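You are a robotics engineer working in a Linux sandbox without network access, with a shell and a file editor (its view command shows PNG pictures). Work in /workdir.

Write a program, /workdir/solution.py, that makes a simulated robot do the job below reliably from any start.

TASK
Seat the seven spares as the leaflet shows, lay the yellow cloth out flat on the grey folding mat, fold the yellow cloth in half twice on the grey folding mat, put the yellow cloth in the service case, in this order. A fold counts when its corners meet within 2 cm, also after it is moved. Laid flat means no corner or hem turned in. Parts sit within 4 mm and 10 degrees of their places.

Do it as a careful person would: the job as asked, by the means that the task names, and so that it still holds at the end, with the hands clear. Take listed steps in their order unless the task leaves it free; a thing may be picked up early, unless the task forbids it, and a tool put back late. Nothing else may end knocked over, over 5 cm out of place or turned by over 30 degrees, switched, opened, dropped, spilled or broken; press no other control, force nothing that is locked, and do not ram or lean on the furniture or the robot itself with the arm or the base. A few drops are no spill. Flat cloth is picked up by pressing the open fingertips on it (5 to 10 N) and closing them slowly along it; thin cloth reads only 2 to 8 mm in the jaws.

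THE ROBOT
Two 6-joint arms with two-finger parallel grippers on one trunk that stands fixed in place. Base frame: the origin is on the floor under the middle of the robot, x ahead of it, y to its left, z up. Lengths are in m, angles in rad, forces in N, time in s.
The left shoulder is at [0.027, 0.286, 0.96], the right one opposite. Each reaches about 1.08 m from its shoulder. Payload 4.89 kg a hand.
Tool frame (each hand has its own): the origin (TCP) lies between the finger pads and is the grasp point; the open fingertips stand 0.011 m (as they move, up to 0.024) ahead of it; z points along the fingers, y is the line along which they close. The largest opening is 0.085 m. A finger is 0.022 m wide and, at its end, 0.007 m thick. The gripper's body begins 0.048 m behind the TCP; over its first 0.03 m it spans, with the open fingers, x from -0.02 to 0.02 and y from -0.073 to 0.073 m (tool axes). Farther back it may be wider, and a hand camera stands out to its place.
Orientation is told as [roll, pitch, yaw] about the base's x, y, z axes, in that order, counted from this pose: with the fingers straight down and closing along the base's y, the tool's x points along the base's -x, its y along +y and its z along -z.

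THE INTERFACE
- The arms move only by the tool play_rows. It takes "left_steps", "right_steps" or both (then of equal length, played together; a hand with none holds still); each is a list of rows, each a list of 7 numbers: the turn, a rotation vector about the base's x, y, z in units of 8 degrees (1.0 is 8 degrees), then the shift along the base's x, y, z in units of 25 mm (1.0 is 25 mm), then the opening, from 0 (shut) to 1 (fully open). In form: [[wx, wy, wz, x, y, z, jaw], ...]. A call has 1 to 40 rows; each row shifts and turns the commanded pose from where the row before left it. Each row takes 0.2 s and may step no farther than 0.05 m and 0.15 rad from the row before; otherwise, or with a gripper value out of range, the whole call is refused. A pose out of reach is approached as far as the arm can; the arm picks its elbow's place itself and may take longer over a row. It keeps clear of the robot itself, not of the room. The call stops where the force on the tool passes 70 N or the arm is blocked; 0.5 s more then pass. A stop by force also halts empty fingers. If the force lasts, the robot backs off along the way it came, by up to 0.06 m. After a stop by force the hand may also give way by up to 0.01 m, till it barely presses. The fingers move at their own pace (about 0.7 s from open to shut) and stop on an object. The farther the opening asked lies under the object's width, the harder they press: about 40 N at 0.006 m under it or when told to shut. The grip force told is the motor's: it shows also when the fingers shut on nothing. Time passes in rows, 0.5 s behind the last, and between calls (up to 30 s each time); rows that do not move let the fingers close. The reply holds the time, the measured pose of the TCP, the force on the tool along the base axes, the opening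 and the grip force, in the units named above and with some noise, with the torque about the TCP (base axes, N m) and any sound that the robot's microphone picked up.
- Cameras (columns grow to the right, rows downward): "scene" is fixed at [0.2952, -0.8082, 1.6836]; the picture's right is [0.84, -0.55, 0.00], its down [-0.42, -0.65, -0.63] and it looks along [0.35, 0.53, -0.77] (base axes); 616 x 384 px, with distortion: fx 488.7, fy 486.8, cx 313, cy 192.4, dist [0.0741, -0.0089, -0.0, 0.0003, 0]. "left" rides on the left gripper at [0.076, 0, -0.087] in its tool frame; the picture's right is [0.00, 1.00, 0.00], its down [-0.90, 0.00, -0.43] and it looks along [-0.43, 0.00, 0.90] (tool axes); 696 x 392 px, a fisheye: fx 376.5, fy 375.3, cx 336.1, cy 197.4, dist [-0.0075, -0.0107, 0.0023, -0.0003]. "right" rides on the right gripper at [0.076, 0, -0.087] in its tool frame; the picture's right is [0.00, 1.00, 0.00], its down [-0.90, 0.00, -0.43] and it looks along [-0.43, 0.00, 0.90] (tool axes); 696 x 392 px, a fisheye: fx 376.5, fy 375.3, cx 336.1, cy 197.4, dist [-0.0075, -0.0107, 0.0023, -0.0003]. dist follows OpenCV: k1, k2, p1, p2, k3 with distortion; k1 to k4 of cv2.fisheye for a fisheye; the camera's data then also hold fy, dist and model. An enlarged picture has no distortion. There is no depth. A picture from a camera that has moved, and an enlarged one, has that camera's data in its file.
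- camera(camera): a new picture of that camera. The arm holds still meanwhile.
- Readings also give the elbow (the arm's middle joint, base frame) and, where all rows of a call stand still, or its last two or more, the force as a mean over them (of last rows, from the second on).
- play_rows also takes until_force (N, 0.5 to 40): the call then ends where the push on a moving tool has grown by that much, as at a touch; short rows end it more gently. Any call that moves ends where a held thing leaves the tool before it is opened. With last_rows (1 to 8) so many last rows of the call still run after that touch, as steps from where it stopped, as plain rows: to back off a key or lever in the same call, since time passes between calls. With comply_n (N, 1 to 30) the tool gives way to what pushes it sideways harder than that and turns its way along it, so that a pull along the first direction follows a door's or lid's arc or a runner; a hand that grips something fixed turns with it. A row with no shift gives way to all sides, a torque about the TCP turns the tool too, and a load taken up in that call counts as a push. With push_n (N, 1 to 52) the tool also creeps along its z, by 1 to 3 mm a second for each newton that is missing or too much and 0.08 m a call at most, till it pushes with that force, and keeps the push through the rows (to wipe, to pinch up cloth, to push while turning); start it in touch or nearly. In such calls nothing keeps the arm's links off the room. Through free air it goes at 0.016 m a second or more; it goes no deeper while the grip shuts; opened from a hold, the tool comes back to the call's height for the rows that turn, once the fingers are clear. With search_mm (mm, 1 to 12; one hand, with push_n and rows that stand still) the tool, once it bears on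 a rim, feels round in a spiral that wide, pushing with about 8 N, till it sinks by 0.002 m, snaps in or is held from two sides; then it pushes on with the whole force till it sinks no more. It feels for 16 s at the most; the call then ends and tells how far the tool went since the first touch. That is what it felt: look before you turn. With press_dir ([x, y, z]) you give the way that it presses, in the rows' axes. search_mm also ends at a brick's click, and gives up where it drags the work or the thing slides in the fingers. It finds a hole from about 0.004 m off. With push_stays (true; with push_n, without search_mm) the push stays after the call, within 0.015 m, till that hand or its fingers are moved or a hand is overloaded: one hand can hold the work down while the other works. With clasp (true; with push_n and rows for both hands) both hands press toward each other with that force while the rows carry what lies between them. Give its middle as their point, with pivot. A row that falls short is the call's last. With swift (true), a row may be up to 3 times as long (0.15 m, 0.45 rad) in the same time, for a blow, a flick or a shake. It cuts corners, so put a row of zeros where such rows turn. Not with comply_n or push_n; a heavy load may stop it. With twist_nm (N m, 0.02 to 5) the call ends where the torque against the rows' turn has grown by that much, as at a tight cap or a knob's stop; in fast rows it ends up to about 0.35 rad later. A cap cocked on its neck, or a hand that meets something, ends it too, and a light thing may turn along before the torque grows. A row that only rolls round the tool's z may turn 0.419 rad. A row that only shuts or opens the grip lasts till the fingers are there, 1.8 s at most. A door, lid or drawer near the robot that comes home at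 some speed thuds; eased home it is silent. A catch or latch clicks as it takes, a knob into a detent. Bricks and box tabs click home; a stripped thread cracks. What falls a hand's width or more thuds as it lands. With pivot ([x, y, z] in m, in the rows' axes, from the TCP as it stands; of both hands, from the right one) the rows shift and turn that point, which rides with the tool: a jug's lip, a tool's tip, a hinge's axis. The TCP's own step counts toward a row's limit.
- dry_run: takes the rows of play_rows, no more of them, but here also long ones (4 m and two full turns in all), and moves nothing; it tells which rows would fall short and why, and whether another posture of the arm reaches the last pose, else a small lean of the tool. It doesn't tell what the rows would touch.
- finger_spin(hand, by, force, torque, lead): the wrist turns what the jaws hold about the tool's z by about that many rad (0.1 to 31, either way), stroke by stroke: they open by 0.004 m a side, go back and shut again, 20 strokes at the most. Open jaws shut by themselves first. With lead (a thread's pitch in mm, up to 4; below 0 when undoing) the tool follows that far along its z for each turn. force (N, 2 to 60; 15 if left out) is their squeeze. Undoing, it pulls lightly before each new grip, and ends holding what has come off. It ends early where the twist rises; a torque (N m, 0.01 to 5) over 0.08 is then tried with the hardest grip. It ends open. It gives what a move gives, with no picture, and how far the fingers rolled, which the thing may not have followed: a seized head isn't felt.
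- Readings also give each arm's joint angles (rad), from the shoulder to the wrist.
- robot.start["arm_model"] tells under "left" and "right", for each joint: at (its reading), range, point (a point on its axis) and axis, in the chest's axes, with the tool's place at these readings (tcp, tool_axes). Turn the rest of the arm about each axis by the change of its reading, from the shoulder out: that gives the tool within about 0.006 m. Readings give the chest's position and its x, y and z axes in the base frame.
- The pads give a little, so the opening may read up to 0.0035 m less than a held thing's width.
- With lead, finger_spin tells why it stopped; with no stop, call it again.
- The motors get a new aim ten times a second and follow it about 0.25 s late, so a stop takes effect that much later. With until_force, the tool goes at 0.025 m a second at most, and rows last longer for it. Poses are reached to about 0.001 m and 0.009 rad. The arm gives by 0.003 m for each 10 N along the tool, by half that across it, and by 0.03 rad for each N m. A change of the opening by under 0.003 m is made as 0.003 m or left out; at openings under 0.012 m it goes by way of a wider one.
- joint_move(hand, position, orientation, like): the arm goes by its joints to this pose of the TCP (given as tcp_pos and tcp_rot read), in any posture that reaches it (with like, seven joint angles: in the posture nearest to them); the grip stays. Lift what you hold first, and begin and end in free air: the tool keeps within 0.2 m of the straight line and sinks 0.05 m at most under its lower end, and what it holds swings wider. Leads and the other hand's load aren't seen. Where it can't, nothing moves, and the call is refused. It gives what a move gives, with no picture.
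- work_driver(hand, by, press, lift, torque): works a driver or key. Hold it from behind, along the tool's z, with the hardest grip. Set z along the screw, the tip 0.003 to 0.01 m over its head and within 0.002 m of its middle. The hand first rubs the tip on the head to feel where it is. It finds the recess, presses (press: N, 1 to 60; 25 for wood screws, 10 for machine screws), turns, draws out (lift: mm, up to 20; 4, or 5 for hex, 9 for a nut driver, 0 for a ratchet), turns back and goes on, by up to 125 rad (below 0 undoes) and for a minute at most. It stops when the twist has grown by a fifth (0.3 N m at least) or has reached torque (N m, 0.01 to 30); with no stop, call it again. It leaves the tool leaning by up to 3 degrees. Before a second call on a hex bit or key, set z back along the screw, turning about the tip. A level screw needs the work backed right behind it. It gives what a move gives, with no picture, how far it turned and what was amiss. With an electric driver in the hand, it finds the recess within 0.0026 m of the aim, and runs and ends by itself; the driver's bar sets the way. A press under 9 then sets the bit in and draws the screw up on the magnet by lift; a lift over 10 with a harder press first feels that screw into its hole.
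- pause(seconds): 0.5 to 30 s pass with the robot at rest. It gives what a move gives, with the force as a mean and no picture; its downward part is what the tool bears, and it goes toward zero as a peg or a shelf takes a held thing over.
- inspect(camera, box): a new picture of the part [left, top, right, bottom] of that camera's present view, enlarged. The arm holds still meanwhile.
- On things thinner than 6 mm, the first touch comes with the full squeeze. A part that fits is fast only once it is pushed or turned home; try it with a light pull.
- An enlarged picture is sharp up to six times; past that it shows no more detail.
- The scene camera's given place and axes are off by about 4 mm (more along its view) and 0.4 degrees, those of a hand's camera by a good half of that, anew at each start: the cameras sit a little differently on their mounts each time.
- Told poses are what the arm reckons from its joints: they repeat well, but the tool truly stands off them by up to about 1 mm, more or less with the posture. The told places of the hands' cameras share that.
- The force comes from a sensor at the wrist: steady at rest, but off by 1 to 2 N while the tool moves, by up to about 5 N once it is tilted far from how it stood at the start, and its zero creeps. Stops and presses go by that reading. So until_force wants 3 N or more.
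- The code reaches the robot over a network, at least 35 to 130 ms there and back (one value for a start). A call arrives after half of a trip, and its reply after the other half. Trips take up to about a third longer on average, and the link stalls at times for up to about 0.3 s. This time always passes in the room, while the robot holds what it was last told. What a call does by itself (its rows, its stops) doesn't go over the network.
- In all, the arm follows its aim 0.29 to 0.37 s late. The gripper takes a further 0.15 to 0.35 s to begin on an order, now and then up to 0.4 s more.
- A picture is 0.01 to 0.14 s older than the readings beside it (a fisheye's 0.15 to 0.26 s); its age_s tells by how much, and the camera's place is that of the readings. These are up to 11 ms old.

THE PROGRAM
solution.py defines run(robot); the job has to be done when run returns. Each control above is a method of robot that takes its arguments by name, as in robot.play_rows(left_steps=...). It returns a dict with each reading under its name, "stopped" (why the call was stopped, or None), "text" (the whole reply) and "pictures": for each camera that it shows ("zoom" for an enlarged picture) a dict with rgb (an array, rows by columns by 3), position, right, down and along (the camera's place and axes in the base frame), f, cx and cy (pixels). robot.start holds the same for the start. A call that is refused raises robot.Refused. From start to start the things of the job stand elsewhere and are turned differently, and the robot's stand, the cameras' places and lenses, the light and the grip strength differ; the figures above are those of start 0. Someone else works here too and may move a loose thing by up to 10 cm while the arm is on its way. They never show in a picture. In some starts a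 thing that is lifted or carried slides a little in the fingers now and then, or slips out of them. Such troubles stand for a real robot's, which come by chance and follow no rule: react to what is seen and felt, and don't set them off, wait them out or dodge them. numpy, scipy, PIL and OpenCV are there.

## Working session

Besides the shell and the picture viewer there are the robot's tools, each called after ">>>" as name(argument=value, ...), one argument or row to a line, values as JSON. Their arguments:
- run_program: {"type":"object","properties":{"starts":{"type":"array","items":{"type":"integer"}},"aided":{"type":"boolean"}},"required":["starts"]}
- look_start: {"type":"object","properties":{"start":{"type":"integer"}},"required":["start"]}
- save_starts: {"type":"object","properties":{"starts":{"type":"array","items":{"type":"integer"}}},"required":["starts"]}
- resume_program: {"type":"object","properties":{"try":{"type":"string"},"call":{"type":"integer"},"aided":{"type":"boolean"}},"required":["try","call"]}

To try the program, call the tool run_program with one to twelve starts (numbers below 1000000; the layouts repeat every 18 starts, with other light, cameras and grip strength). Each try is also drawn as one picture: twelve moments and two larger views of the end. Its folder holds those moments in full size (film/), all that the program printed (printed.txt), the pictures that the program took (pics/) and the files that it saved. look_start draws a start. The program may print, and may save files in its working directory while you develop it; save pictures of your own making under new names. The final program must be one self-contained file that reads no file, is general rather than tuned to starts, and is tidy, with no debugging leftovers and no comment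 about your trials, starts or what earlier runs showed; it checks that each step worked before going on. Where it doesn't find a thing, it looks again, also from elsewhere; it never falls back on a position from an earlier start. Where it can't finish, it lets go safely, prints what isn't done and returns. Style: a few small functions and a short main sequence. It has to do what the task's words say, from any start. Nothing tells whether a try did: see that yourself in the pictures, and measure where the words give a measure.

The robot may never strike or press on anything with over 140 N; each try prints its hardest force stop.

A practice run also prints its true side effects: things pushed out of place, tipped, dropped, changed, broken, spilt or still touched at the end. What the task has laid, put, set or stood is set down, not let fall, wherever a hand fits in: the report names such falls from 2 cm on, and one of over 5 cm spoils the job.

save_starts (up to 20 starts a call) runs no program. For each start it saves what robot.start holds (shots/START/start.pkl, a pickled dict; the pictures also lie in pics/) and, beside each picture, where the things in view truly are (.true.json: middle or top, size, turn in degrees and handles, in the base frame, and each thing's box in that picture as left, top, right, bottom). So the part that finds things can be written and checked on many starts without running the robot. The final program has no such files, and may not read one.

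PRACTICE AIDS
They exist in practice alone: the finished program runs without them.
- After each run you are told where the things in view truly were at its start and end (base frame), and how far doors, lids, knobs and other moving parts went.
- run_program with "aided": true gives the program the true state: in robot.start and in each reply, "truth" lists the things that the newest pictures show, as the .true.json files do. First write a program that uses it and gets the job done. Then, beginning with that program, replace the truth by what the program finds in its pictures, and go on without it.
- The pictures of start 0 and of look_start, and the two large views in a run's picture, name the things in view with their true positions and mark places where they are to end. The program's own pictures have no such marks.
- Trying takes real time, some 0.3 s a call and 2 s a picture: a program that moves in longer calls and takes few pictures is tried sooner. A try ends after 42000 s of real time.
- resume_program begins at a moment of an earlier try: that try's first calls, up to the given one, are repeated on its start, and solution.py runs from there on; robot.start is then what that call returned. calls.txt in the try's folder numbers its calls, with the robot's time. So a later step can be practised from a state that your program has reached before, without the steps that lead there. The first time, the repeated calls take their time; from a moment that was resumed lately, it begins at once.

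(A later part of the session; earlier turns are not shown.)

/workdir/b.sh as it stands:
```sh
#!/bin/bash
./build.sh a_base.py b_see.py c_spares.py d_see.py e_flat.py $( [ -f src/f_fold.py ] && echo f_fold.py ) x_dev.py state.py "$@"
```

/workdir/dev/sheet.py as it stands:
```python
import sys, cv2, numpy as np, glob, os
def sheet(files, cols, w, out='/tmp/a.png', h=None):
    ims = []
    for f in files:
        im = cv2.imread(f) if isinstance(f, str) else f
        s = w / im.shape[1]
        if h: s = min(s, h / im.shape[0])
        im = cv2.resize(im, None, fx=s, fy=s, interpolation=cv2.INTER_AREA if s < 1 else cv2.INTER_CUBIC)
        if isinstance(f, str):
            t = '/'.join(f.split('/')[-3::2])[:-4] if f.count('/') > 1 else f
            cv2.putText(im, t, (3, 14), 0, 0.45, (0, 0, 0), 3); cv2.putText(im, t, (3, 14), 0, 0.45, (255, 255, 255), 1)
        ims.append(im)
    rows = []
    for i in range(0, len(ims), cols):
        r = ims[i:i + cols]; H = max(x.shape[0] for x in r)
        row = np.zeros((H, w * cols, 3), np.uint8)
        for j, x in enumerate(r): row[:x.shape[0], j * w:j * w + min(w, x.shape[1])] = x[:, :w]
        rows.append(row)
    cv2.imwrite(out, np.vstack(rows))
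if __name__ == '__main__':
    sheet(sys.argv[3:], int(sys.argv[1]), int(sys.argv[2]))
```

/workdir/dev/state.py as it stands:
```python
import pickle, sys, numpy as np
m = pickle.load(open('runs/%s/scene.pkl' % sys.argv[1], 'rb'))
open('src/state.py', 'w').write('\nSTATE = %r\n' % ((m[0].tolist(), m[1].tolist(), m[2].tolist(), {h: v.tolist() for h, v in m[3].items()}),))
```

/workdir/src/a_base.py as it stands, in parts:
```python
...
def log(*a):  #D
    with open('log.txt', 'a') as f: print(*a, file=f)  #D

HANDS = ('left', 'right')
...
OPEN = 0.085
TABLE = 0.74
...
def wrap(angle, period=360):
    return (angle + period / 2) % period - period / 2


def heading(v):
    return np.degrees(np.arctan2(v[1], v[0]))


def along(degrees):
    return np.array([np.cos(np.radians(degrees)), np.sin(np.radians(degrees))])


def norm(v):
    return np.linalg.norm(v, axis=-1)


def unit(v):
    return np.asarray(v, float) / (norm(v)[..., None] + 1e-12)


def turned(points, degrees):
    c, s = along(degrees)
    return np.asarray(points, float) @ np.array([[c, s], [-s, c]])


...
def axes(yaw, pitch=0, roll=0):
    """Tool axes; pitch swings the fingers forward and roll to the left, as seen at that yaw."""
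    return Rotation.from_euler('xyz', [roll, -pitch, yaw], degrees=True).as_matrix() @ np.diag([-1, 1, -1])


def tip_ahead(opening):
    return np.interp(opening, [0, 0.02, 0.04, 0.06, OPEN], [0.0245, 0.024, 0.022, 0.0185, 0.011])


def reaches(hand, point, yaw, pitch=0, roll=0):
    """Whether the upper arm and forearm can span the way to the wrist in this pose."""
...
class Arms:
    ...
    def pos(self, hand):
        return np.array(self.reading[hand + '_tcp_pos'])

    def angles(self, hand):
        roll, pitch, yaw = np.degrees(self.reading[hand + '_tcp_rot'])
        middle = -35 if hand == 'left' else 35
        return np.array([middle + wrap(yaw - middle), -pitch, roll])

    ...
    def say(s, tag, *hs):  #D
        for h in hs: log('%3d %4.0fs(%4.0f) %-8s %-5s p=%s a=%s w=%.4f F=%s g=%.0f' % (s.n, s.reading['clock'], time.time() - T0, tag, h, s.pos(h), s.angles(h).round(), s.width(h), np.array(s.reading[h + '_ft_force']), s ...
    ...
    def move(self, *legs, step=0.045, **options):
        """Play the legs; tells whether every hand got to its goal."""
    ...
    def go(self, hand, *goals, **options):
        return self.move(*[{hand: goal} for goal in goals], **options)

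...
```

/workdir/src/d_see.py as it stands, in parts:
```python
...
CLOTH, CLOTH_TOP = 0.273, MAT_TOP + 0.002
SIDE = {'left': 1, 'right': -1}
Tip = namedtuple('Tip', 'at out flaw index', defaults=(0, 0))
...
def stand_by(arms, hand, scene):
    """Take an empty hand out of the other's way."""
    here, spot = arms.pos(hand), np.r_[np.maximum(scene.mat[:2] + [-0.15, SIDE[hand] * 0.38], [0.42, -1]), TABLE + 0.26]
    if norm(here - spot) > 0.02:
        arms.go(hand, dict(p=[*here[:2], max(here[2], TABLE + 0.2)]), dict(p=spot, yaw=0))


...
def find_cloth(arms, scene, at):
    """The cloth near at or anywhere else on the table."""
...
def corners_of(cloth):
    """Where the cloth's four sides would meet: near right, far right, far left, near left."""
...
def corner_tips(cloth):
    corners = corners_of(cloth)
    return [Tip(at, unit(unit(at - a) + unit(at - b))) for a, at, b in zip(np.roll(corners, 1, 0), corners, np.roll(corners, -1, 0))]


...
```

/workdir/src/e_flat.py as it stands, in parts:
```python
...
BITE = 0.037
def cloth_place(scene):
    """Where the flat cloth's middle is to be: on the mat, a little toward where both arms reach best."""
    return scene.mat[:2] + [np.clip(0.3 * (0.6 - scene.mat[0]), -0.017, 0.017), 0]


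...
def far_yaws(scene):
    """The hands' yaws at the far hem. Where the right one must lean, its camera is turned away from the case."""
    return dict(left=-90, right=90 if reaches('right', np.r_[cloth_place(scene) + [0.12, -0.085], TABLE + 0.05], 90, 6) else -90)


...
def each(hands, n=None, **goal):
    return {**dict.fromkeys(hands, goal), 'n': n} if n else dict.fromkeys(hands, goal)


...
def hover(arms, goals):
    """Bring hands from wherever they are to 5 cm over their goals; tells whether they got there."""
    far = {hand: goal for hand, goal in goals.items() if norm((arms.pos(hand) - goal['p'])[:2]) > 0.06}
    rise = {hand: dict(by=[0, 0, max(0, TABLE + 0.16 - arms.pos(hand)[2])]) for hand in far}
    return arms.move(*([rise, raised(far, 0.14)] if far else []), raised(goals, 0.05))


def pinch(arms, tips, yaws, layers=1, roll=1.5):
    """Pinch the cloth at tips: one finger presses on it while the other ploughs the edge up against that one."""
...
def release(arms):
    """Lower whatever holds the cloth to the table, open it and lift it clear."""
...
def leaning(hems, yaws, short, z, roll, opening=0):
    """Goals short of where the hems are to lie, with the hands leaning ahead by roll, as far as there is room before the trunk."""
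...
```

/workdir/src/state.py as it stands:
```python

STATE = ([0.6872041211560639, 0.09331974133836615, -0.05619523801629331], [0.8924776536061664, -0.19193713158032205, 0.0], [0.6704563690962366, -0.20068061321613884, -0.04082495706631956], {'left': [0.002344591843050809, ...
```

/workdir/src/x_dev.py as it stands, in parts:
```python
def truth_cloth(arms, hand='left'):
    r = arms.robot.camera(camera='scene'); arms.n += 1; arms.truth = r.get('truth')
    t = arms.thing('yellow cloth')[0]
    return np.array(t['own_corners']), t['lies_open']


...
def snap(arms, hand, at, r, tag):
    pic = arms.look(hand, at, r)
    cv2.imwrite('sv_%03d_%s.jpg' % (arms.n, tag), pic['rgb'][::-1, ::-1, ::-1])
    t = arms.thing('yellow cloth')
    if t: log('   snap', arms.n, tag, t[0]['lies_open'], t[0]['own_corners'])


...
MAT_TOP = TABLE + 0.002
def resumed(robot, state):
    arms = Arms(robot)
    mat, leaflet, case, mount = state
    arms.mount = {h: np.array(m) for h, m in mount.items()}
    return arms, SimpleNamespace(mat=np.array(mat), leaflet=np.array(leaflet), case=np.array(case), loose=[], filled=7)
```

View /tmp/a.png

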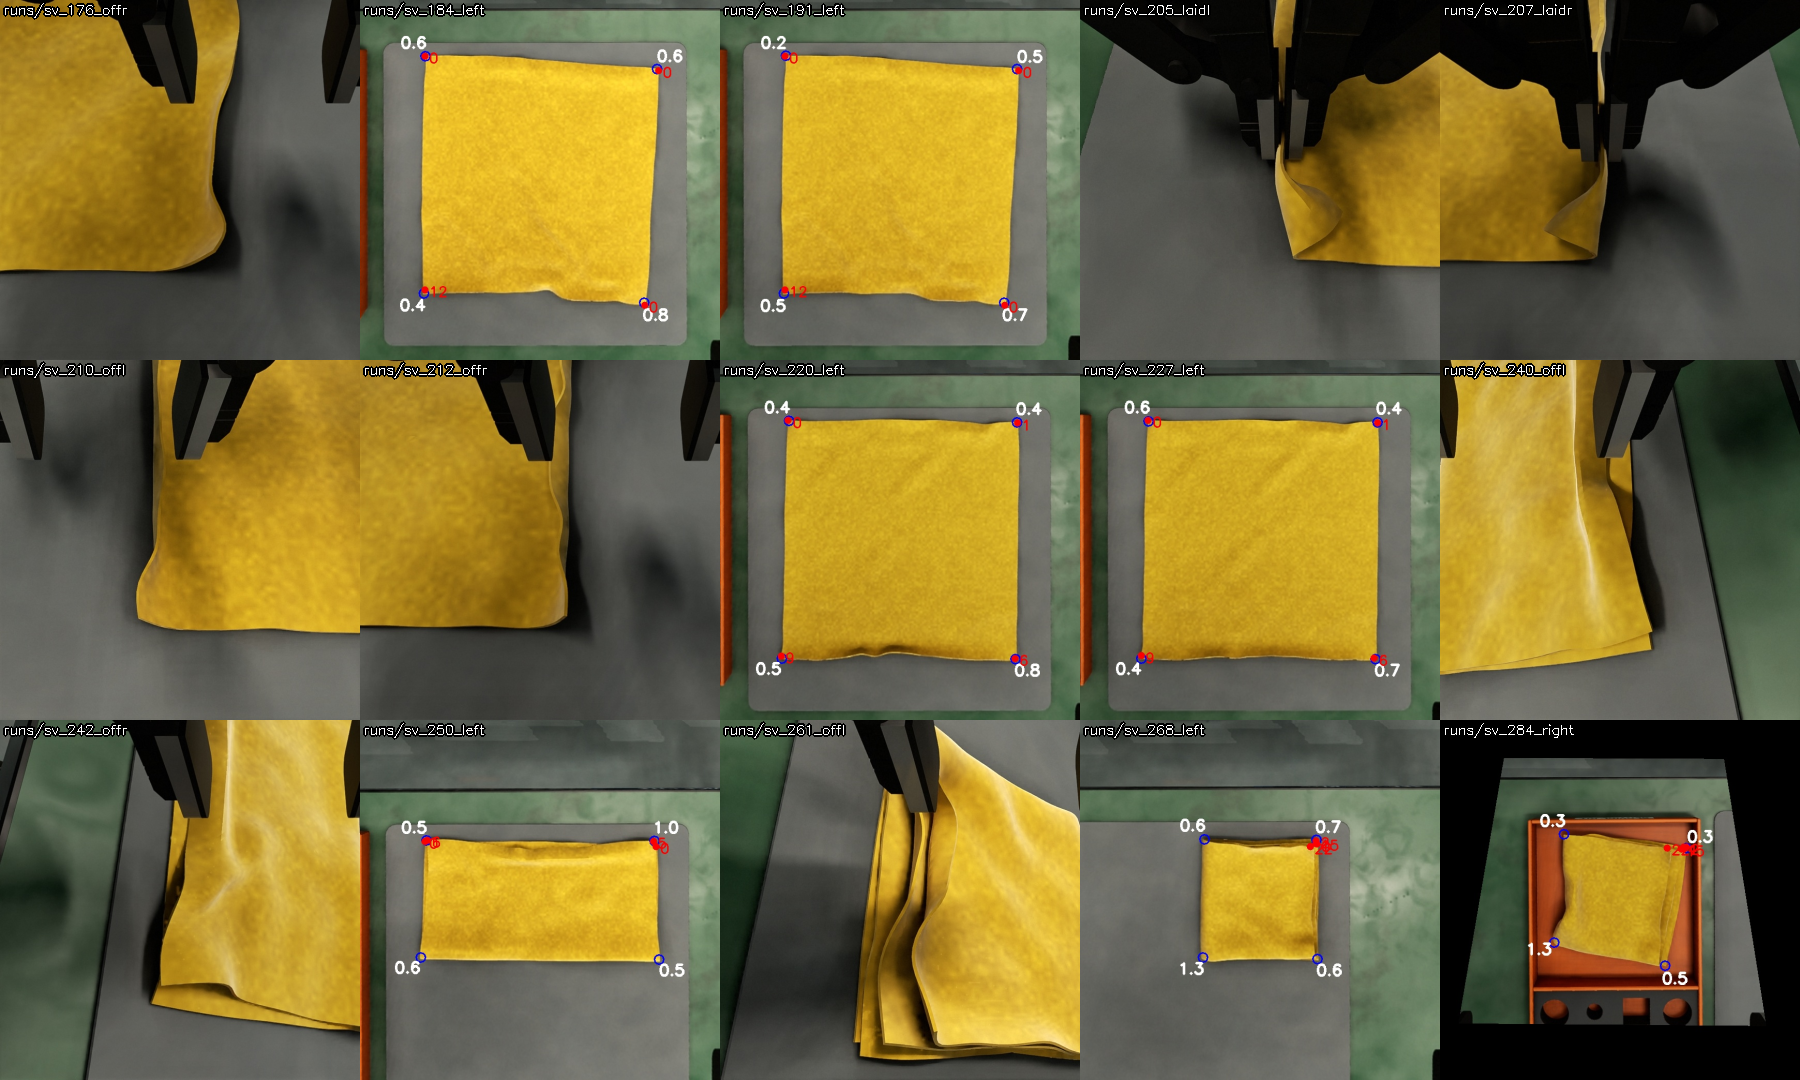

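```bash
cd /workdir; cat > src/m_z4.py <<'E'


def lay2(arms, scene, high, low):
    start, span = (arms.pos('left') + arms.pos('right'))[:2] / 2, (arms.pos('left') - arms.pos('right'))[:2]
    yaws, width, turn = far_yaws(scene), norm(span), wrap(heading(span) - 90)
    edge, (x, y) = scene.mat[0] - 0.218, cloth_place(scene)

    def both(x, z, y=y, skew=0):
        return {hand: dict(p=[*[x, y] + side * along(90 + skew) * width / 2, TABLE + z], yaw=yaws[hand]) for hand, side in SIDE.items()}

    legs = []
    for part in 0.25, 0.5, 0.75, 1:
        at = start + part * ([edge + 0.1, y] - start)
        legs.append(both(at[0], min(0.34, 0.06 + 0.4 * part), at[1], (1 - part) * turn))
        for hand in HANDS:
            legs[-1][hand]['yaw'] += (1 - part) * (arms.angles(hand)[0] - yaws[hand])
    arms.move(*legs, step=0.04)
    arms.move(both(edge - 0.04, 0.33), both(edge - 0.04, 0.14), both(edge + 0.05, high + 0.024), step=0.04)
    hems = {hand: Tip(np.array([x + CLOTH / 2, y + side * width / 2]), along(0)) for hand, side in SIDE.items()}
    arms.move({**leaning(hems, yaws, 0.11, high, 0), 'step': 0.03}, {**leaning(hems, yaws, BITE + low / 4, low, 0), 'step': 0.015})
    arms.say('laid', *HANDS)
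    for h in hems: snap(arms, h, np.r_[hems[h].at - 0.06 * hems[h].out, 0.78], 0.07, 'laid' + h[0])
    arms.move(each(HANDS, w=OPEN), each(HANDS, 3), each(HANDS, 3, by=[0.02, 0, 0.02]))


def run(robot):
    arms, scene = resumed(robot, STATE)
    for g in 0.012, 0.012, 0.045, 0.045, 0.012:
        cloth = find_cloth(arms, scene, scene.mat)
        nr, fr, fl, nl = corners_of(cloth)
        u = unit(nl - nr); out = turned(u, 90)
        tips = dict(left=Tip(nl - g * u, out), right=Tip(nr + g * u, out))
        if pinch(arms, tips, {h: far_yaws(scene)[h] + heading(u) - 90 for h in HANDS}):
            for h in HANDS: snap(arms, h, arms.pos(h) - [0, 0, 0.02], 0.04, 'grip' + h[0])
            lay2(arms, scene, 0.08, 0.05)
        release(arms)
    find_cloth(arms, scene, scene.mat)
E
./b.sh m_z4.py
```

```text
1409 solution.py
```

>>> resume_program(
  try="040_start5",
  call=119,
  aided=true,
)

```text
start 5: the program ran to its end; ended at 446 s after 125 calls; force stops 0; side effects: none; picture: runs/045_start5/film.png
truly, at the start (base frame, m): oil bottle middle [0.745, -0.353, 0.782], turned -79.0 degrees; grease pot middle [0.556, -0.467, 0.762], turned -44.0 degrees; filter cartridge middle [0.623, -0.359, 0.764], turned -164.0 degrees; spare relay middle [0.72, -0.419, 0.762], turned -159.0 degrees; shock absorber middle [0.656, -0.448, 0.77], turned -2.0 degrees; suction cup middle [0.812, -0.382, 0.761], turned -62.0 degrees; suction cup middle [0.687, -0.347, 0.761], turned 118.0 degrees; yellow cloth middle [0.692, 0.316, 0.759], its own corners [[0.726, 0.387, 0.741], [0.675, 0.313, 0.742], [0.617, 0.207, 0.743], [0.639, 0.377, 0.745]], 27% lying open; grey folding mat top [0.688, 0.093, 0.742], turned -90.0 degrees; case top [0.611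, -0.2, 0.744], turned -90.0 degrees; service case middle [0.67, -0.2, 0.752], turned -90.0 degrees; leaflet middle [0.985, -0.148, 0.873], turned -90.0 degrees
truly, at the end (base frame, m): oil bottle middle [0.745, -0.353, 0.782], turned -79.0 degrees; grease pot middle [0.556, -0.467, 0.762], turned -44.0 degrees; filter cartridge middle [0.623, -0.359, 0.764], turned -164.0 degrees; spare relay middle [0.72, -0.419, 0.762], turned -159.0 degrees; shock absorber middle [0.656, -0.448, 0.77], turned -2.0 degrees; suction cup middle [0.812, -0.382, 0.761], turned -62.0 degrees; suction cup middle [0.687, -0.347, 0.761], turned 118.0 degrees; yellow cloth middle [0.66, 0.083, 0.744], its own corners [[0.776, -0.043, 0.765], [0.537, -0.058, 0.743], [0.522, 0.214, 0.746], [0.747, 0.215, 0.745]], 88% lying open; grey folding mat top [0.688, 0.093, 0.742], turned -90.0 degrees; case top [0.611, -0.2, 0.744], turned -90.0 degrees; service case middle [0.67, -0.2, 0.752], turned -90.0 degrees
```

```bash
cd /workdir; python3 dev/sheet.py 5 340 runs/045_start5/sv_*.jpg; grep -E 'cloth|pinch|SHORT|STOP' runs/045_start5/log.txt | cut -c1-170
```

```text
   cloth 5 left area 1.01 0.99 [[0.542, -0.054, 0.747], [0.809, -0.035, 0.76], [0.808, 0.227, 0.743], [0.541, 0.216, 0.743]]
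 13  253s(  65) pinch    left  p=[0.561  0.2106 0.7855] a=[-88.  -0.   1.] w=0.0015 F=[-0.7 -0.9  0.4] g=41
 13  253s(  65) pinch    right p=[ 0.5703 -0.0405  0.7844] a=[91. -0. -2.] w=0.0020 F=[ 0.2  1.1 -0.3] g=41
   cloth 29 left area 0.92 0.88 [[0.755, -0.04, 0.767], [0.53, -0.044, 0.743], [0.53, 0.229, 0.747], [0.766, 0.214, 0.77]]
 37  296s( 207) pinch    left  p=[0.5564 0.2194 0.7851] a=[-89.  -0.   2.] w=0.0020 F=[-0.3 -0.4 -0.4] g=4
 37  296s( 207) pinch    right p=[ 0.5591 -0.0326  0.7838] a=[90.  0. -1.] w=0.0024 F=[ 0.2  0.8 -0.3] g=41
   cloth 53 left area 1.01 1.0 [[0.534, -0.052, 0.756], [0.779, -0.036, 0.759], [0.796, 0.225, 0.743], [0.523, 0.218, 0.743]]
 61  338s( 348) pinch    left  p=[0.5488 0.1782 0.7848] a=[-89.  -0.   2.] w=0.0027 F=[-0.5 -0.5 -0.1] g=5
 61  338s( 348) pinch    right p=[ 0.5558 -0.0075  0.7845] a=[91. -0. -2.] w=0.0015 F=[ 0.1  0.9 -0.4] g=41
   cloth 77 left area 1.01 0.99 [[0.782, -0.043, 0.746], [0.512, -0.027, 0.743], [0.528, 0.244, 0.746], [0.78, 0.219, 0.755]]
 85  380s( 488) pinch    left  p=[0.5515 0.2001 0.7847] a=[-93.   0.   1.] w=0.0027 F=[-0.7  0.2 -0.2] g=7
 85  380s( 488) pinch    right p=[0.5424 0.015  0.7837] a=[87.  0. -2.] w=0.0024 F=[ 0.2  1.  -0.1] g=40
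   cloth 101 left area 1.01 1.0 [[0.531, -0.051, 0.753], [0.781, -0.038, 0.759], [0.794, 0.228, 0.749], [0.52, 0.219, 0.743]]
109  422s( 629) pinch    left  p=[0.5484 0.2131 0.7848] a=[-89.   0.   1.] w=0.0027 F=[-0.7 -0.3 -0.5] g=5
109  422s( 629) pinch    right p=[ 0.5589 -0.0367  0.7844] a=[91. -0. -1.] w=0.0027 F=[0.  0.9 0. ] g=14
   cloth 125 left area 0.90 0.88 [[0.776, -0.043, 0.765], [0.537, -0.058, 0.743], [0.522, 0.214, 0.746], [0.747, 0.215, 0.745]]
```

View /tmp/a.png

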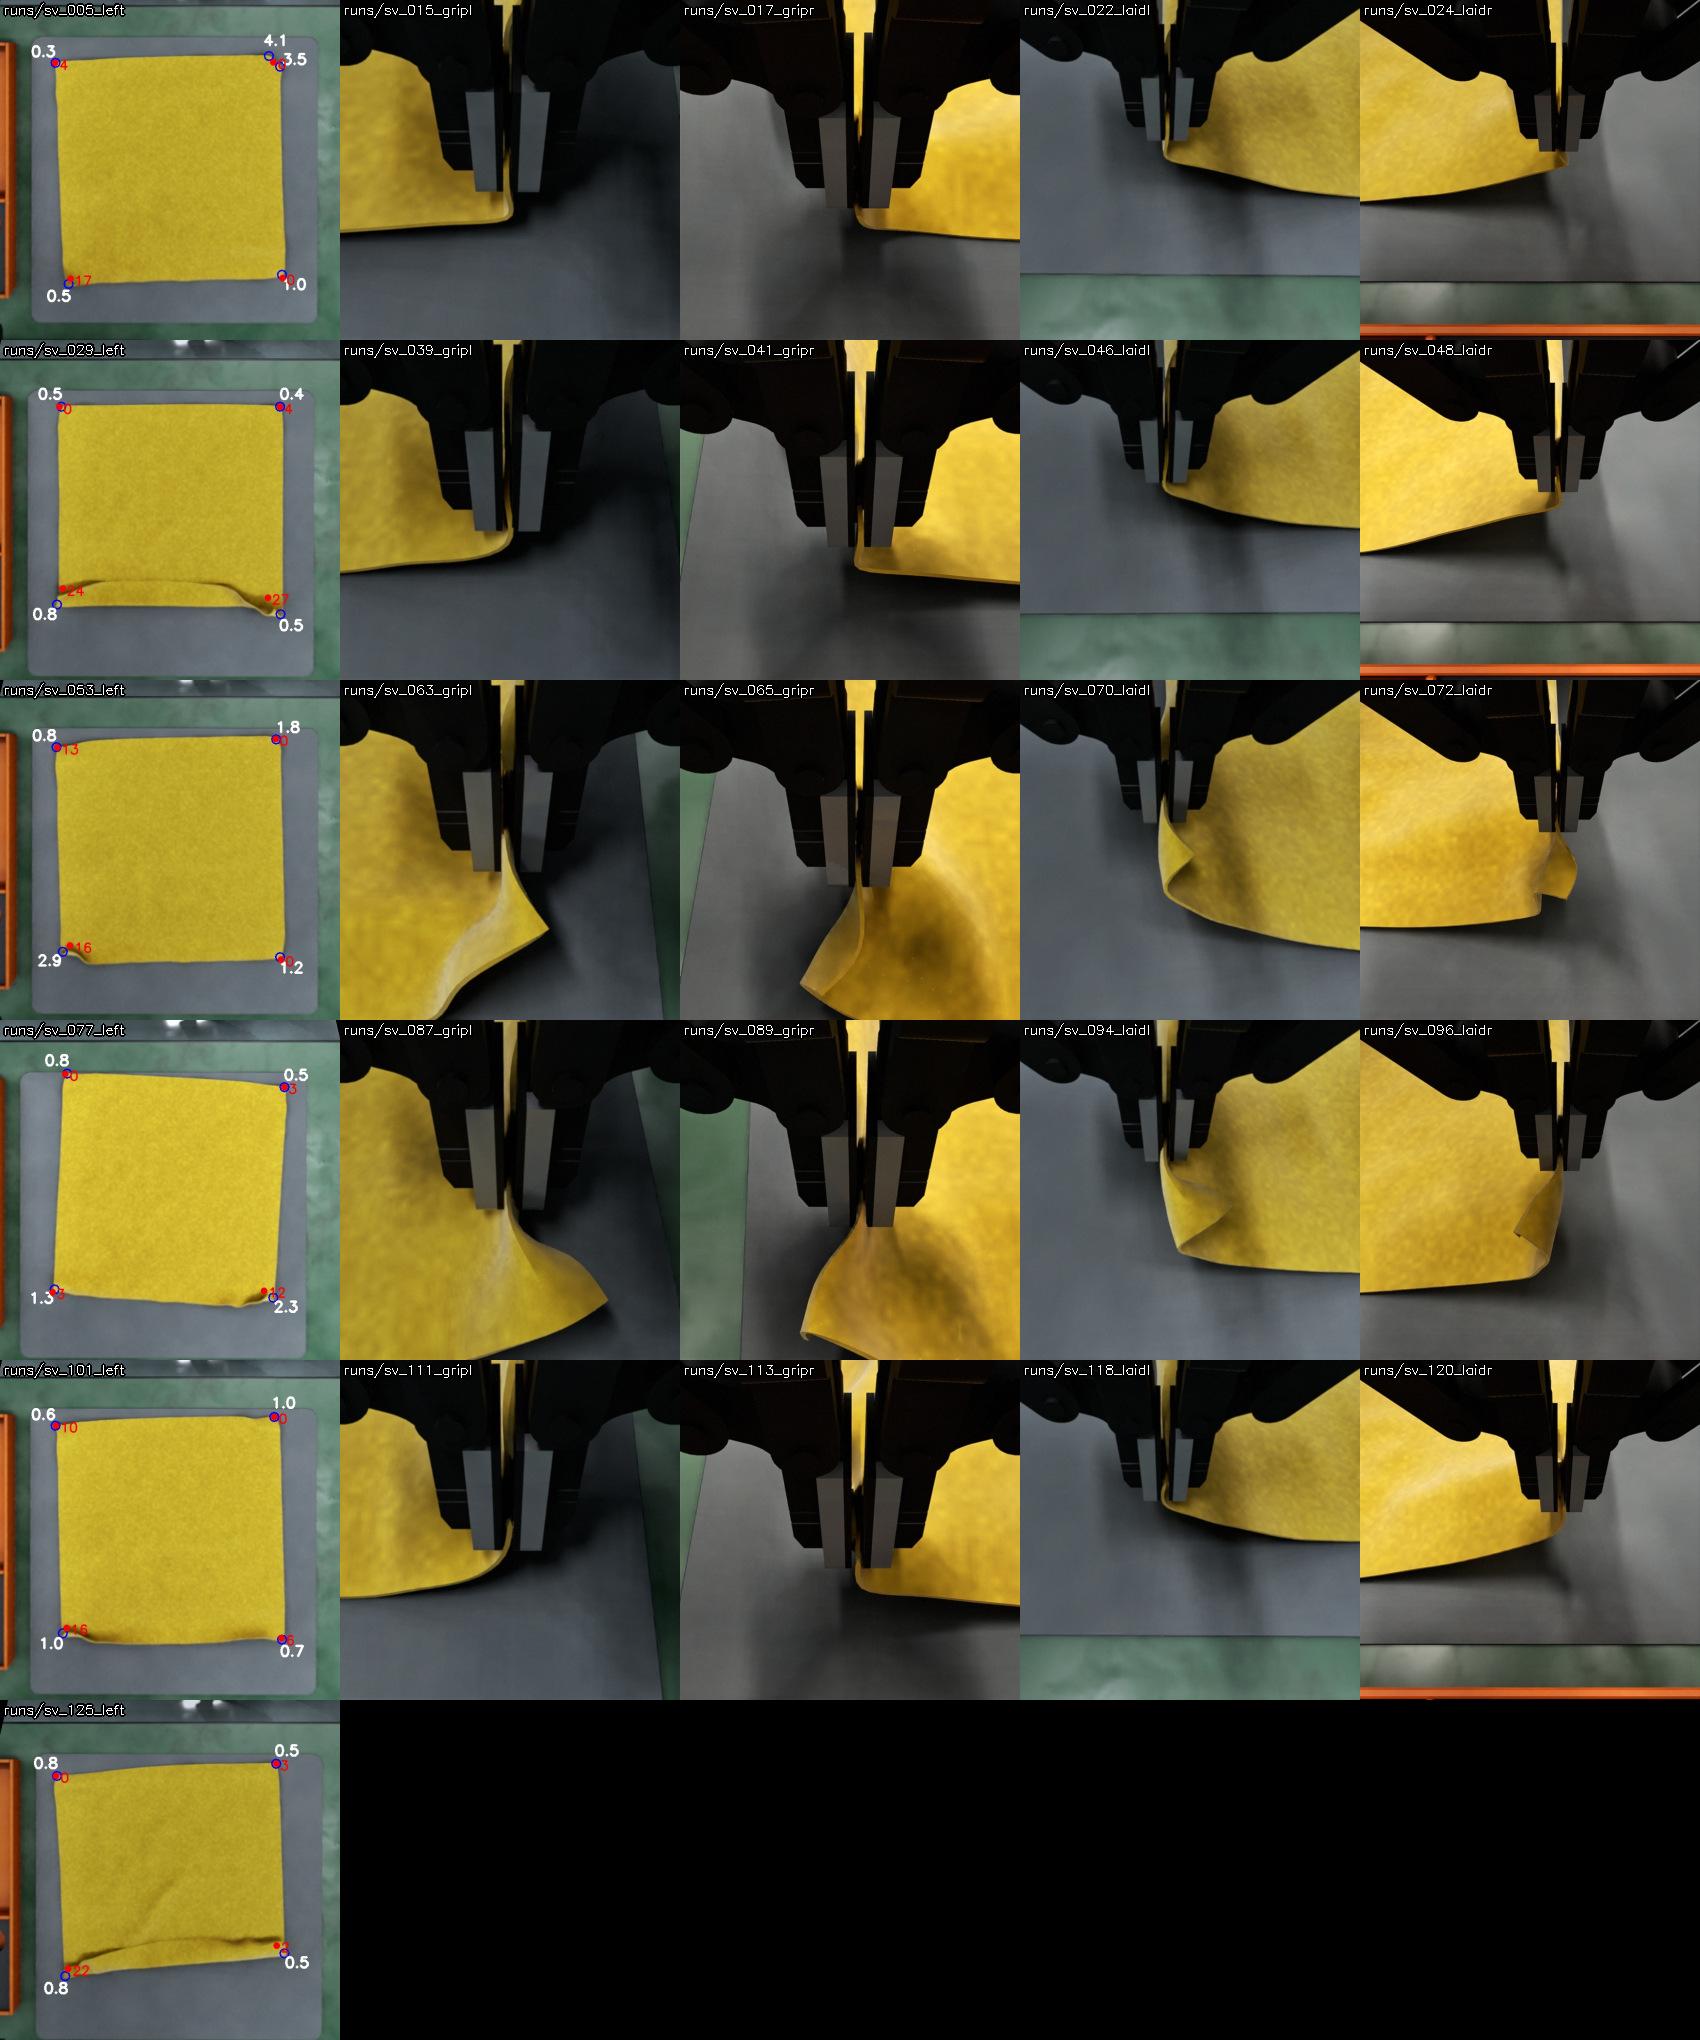

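```bash
cd /workdir; cat > src/m_z5.py <<'E'


def run(robot):
    arms, scene = resumed(robot, STATE)
    cloth = find_cloth(arms, scene, scene.mat)
    for k in range(6):
        robot.pause(seconds=30); log(k, truth_cloth(arms))
    tip = corner_tips(cloth)[1]; hand = 'right'
    stand_by(arms, 'left', scene)
    yaw = heading(tip.out)
    def edge(d, z, lean=35):
        # lowest edge of the shut fingertips d outside the corner, hand leaning outward
        frame = axes(yaw, -lean, 0)
        p = np.r_[tip.at + d * tip.out, MAT_TOP + z] - frame[:, 2] * tip_ahead(0) + 0.011 * frame[:, 0]
        return dict(p=p, yaw=yaw, tilt=(-lean, 0), w=0)
    log(edge(0, 0), reaches(hand, edge(0, 0)['p'], yaw, -35))
    for push in 0.008, 0.016, 0.024:
        hover(arms, {hand: edge(-0.01, 0)})
        snap(arms, hand, np.r_[tip.at - 0.01 * tip.out, 0.75], 0.04, 'a%d' % (push * 1000))
        arms.go(hand, edge(-0.014, 0.018), edge(-0.002, 0.008), edge(0.004, 0.002), step=0.004)
        arms.move(each([hand], 3), push_n=3); arms.say('down', hand)
        snap(arms, hand, np.r_[tip.at - 0.01 * tip.out, 0.75], 0.04, 'b%d' % (push * 1000))
        arms.move(each([hand], 8, by=[*-(push + 0.004) * tip.out, 0]), each([hand], 2), push_n=3); arms.say('pushed', hand)
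        snap(arms, hand, np.r_[tip.at - 0.01 * tip.out, 0.75], 0.04, 'c%d' % (push * 1000))
        arms.move(each([hand], 4, by=[*0.03 * tip.out, 0.004]), each([hand], 3, by=[0, 0, 0.04]))
        snap(arms, hand, np.r_[tip.at - 0.01 * tip.out, 0.75], 0.04, 'd%d' % (push * 1000))
E
./b.sh m_z5.py
```

```text
1398 solution.py
```

>>> resume_program(
  try="040_start5",
  call=119,
  aided=true,
)

```text
start 5: the program ran to its end; ended at 471 s after 57 calls; force stops 0; side effects: none; picture: runs/046_start5/film.png
truly, at the start (base frame, m): oil bottle middle [0.745, -0.353, 0.782], turned -79.0 degrees; grease pot middle [0.556, -0.467, 0.762], turned -44.0 degrees; filter cartridge middle [0.623, -0.359, 0.764], turned -164.0 degrees; spare relay middle [0.72, -0.419, 0.762], turned -159.0 degrees; shock absorber middle [0.656, -0.448, 0.77], turned -2.0 degrees; suction cup middle [0.812, -0.382, 0.761], turned -62.0 degrees; suction cup middle [0.687, -0.347, 0.761], turned 118.0 degrees; yellow cloth middle [0.692, 0.316, 0.759], its own corners [[0.726, 0.387, 0.741], [0.675, 0.313, 0.742], [0.617, 0.207, 0.743], [0.639, 0.377, 0.745]], 27% lying open; grey folding mat top [0.688, 0.093, 0.742], turned -90.0 degrees; case top [0.611, -0.2, 0.744], turned -90.0 degrees; service case middle [0.67, -0.2, 0.752], turned -90.0 degrees; leaflet middle [0.985, -0.148, 0.873], turned -90.0 degrees
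truly, at the end (base frame, m): oil bottle middle [0.745, -0.353, 0.782], turned -79.0 degrees; grease pot middle [0.556, -0.467, 0.762], turned -44.0 degrees; filter cartridge middle [0.623, -0.359, 0.764], turned -164.0 degrees; spare relay middle [0.72, -0.419, 0.762], turned -159.0 degrees; shock absorber middle [0.656, -0.448, 0.77], turned -2.0 degrees; suction cup middle [0.812, -0.382, 0.761], turned -62.0 degrees; suction cup middle [0.687, -0.347, 0.761], turned 118.0 degrees; yellow cloth middle [0.674, 0.089, 0.743], its own corners [[0.542, -0.054, 0.747], [0.792, -0.02, 0.758], [0.808, 0.227, 0.743], [0.541, 0.216, 0.743]], 99% lying open; grey folding mat top [0.688, 0.093, 0.742], turned -90.0 degrees; case top [0.611, -0.2, 0.744], turned -90.0 degrees; leaflet middle [0.985, -0.148, 0.873], turned -90.0 degrees; service case middle [0.67, -0.2, 0.752], turned -90.0 degrees; yellow plug middle [0.662, 0.764, 0.747], turned -90.0 degrees
```

```bash
cd /workdir; ls; ls runs | tail -20; wc -l src/*.py; cat runs/046_start5/log.txt | head -60
```

```text
b.sh
build.sh
dev
pics
runs
shots
solution.py
src
start0
040_start1
040_start13
040_start14
040_start17
040_start2
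040_start3
040_start5
040_start8
040_start9
041_start5
042_start5
043_start5
044_start0
044_start13
044_start17
044_start2
044_start3
044_start5
045_start5
046_start5
   197 src/a_base.py
   135 src/b_see.py
   459 src/c_spares.py
   167 src/d_see.py
   288 src/e_flat.py
    70 src/f_fold.py
    17 src/m_cal.py
    18 src/m_cloth.py
    14 src/m_drop.py
    13 src/m_flat.py
    14 src/m_spares.py
    31 src/m_x1.py
    28 src/m_x2.py
    22 src/m_x3.py
    30 src/m_x4.py
    26 src/m_x5.py
    33 src/m_y1.py
    49 src/m_y2.py
    25 src/m_y3.py
    20 src/m_y4.py
    22 src/m_y5.py
    18 src/m_z1.py
    40 src/m_z2.py
    31 src/m_z3.py
    37 src/m_z4.py
    26 src/m_z5.py
     2 src/state.py
    54 src/x_dev.py
    47 src/x_prim.py
  1933 total
   cloth 5 left area 1.01 0.99 [[0.542, -0.054, 0.747], [0.809, -0.035, 0.76], [0.808, 0.227, 0.743], [0.541, 0.216, 0.743]]
0 (array([[ 0.542, -0.054,  0.747],
       [ 0.809, -0.035,  0.76 ],
       [ 0.808,  0.227,  0.743],
       [ 0.541,  0.216,  0.743]]), 0.99)
1 (array([[ 0.542, -0.054,  0.747],
       [ 0.809, -0.035,  0.76 ],
       [ 0.808,  0.227,  0.743],
       [ 0.541,  0.216,  0.743]]), 0.99)
2 (array([[ 0.542, -0.054,  0.747],
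       [ 0.809, -0.035,  0.76 ],
       [ 0.808,  0.227,  0.743],
       [ 0.541,  0.216,  0.743]]), 0.99)
3 (array([[ 0.542, -0.054,  0.747],
       [ 0.809, -0.035,  0.76 ],
       [ 0.808,  0.227,  0.743],
       [ 0.541,  0.216,  0.743]]), 0.99)
4 (array([[ 0.542, -0.054,  0.747],
       [ 0.809, -0.035,  0.76 ],
       [ 0.808,  0.227,  0.743],
       [ 0.541,  0.216,  0.743]]), 0.99)
5 (array([[ 0.542, -0.054,  0.747],
       [ 0.809, -0.035,  0.76 ],
       [ 0.808,  0.227,  0.743],
       [ 0.541,  0.216,  0.743]]), 0.99)
{'p': array([ 0.8174, -0.047 ,  0.7684]), 'yaw': np.float64(-43.19697072545717), 'tilt': (-35, 0), 'w': 0} False
   snap 15 a8 0.99 [[0.542, -0.054, 0.747], [0.809, -0.035, 0.76], [0.808, 0.227, 0.743], [0.541, 0.216, 0.743]]
 17  432s( 159) down     right p=[ 0.8193 -0.0499  0.7682] a=[-43. -35.   0.] w=0.0000 F=[2.4 0.2 2.8] g=33
   snap 19 b8 1.0 [[0.542, -0.054, 0.747], [0.816, -0.041, 0.743], [0.808, 0.227, 0.743], [0.541, 0.216, 0.743]]
 20  436s( 175) pushed   right p=[ 0.8103 -0.0412  0.7682] a=[-43. -35.   0.] w=0.0000 F=[2.7 0.2 2.1] g=33
   snap 22 c8 0.99 [[0.542, -0.054, 0.747], [0.806, -0.033, 0.743], [0.808, 0.227, 0.743], [0.541, 0.216, 0.743]]
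   snap 25 d8 0.99 [[0.542, -0.054, 0.747], [0.809, -0.037, 0.749], [0.808, 0.227, 0.743], [0.541, 0.216, 0.743]]
   snap 28 a16 0.99 [[0.542, -0.054, 0.747], [0.809, -0.037, 0.749], [0.808, 0.227, 0.743], [0.541, 0.216, 0.743]]
 30  447s( 200) down     right p=[ 0.8192 -0.049   0.768 ] a=[-43. -35.   0.] w=0.0000 F=[ 0.8 -0.6  1.8] g=33
   snap 32 b16 0.99 [[0.542, -0.054, 0.747], [0.809, -0.036, 0.748], [0.808, 0.227, 0.743], [0.541, 0.216, 0.743]]
 33  451s( 215) pushed   right p=[ 0.8044 -0.035   0.7681] a=[-43. -35.   0.] w=0.0000 F=[ 0.4  0.4 -0.3] g=33
   snap 35 c16 0.99 [[0.542, -0.054, 0.747], [0.799, -0.026, 0.744], [0.808, 0.227, 0.743], [0.541, 0.216, 0.743]]
   snap 38 d16 0.99 [[0.542, -0.054, 0.747], [0.805, -0.033, 0.749], [0.808, 0.227, 0.743], [0.541, 0.216, 0.743]]
   snap 41 a24 0.99 [[0.542, -0.054, 0.747], [0.805, -0.033, 0.749], [0.808, 0.227, 0.743], [0.541, 0.216, 0.743]]
 43  462s( 238) down     right p=[ 0.8193 -0.0485  0.768 ] a=[-43. -35.   0.] w=0.0000 F=[2.7 0.2 1.7] g=32
   snap 45 b24 0.99 [[0.542, -0.054, 0.747], [0.805, -0.033, 0.749], [0.808, 0.227, 0.743], [0.541, 0.216, 0.743]]
 46  466s( 250) pushed   right p=[ 0.7985 -0.0295  0.7682] a=[-43. -35.   0.] w=0.0000 F=[0.6 0.9 0.2] g=33
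   snap 48 c24 0.98 [[0.542, -0.054, 0.747], [0.787, -0.016, 0.75], [0.808, 0.227, 0.743], [0.541, 0.216, 0.743]]
   snap 51 d24 0.99 [[0.542, -0.054, 0.747], [0.792, -0.02, 0.758], [0.808, 0.227, 0.743], [0.541, 0.216, 0.743]]
```

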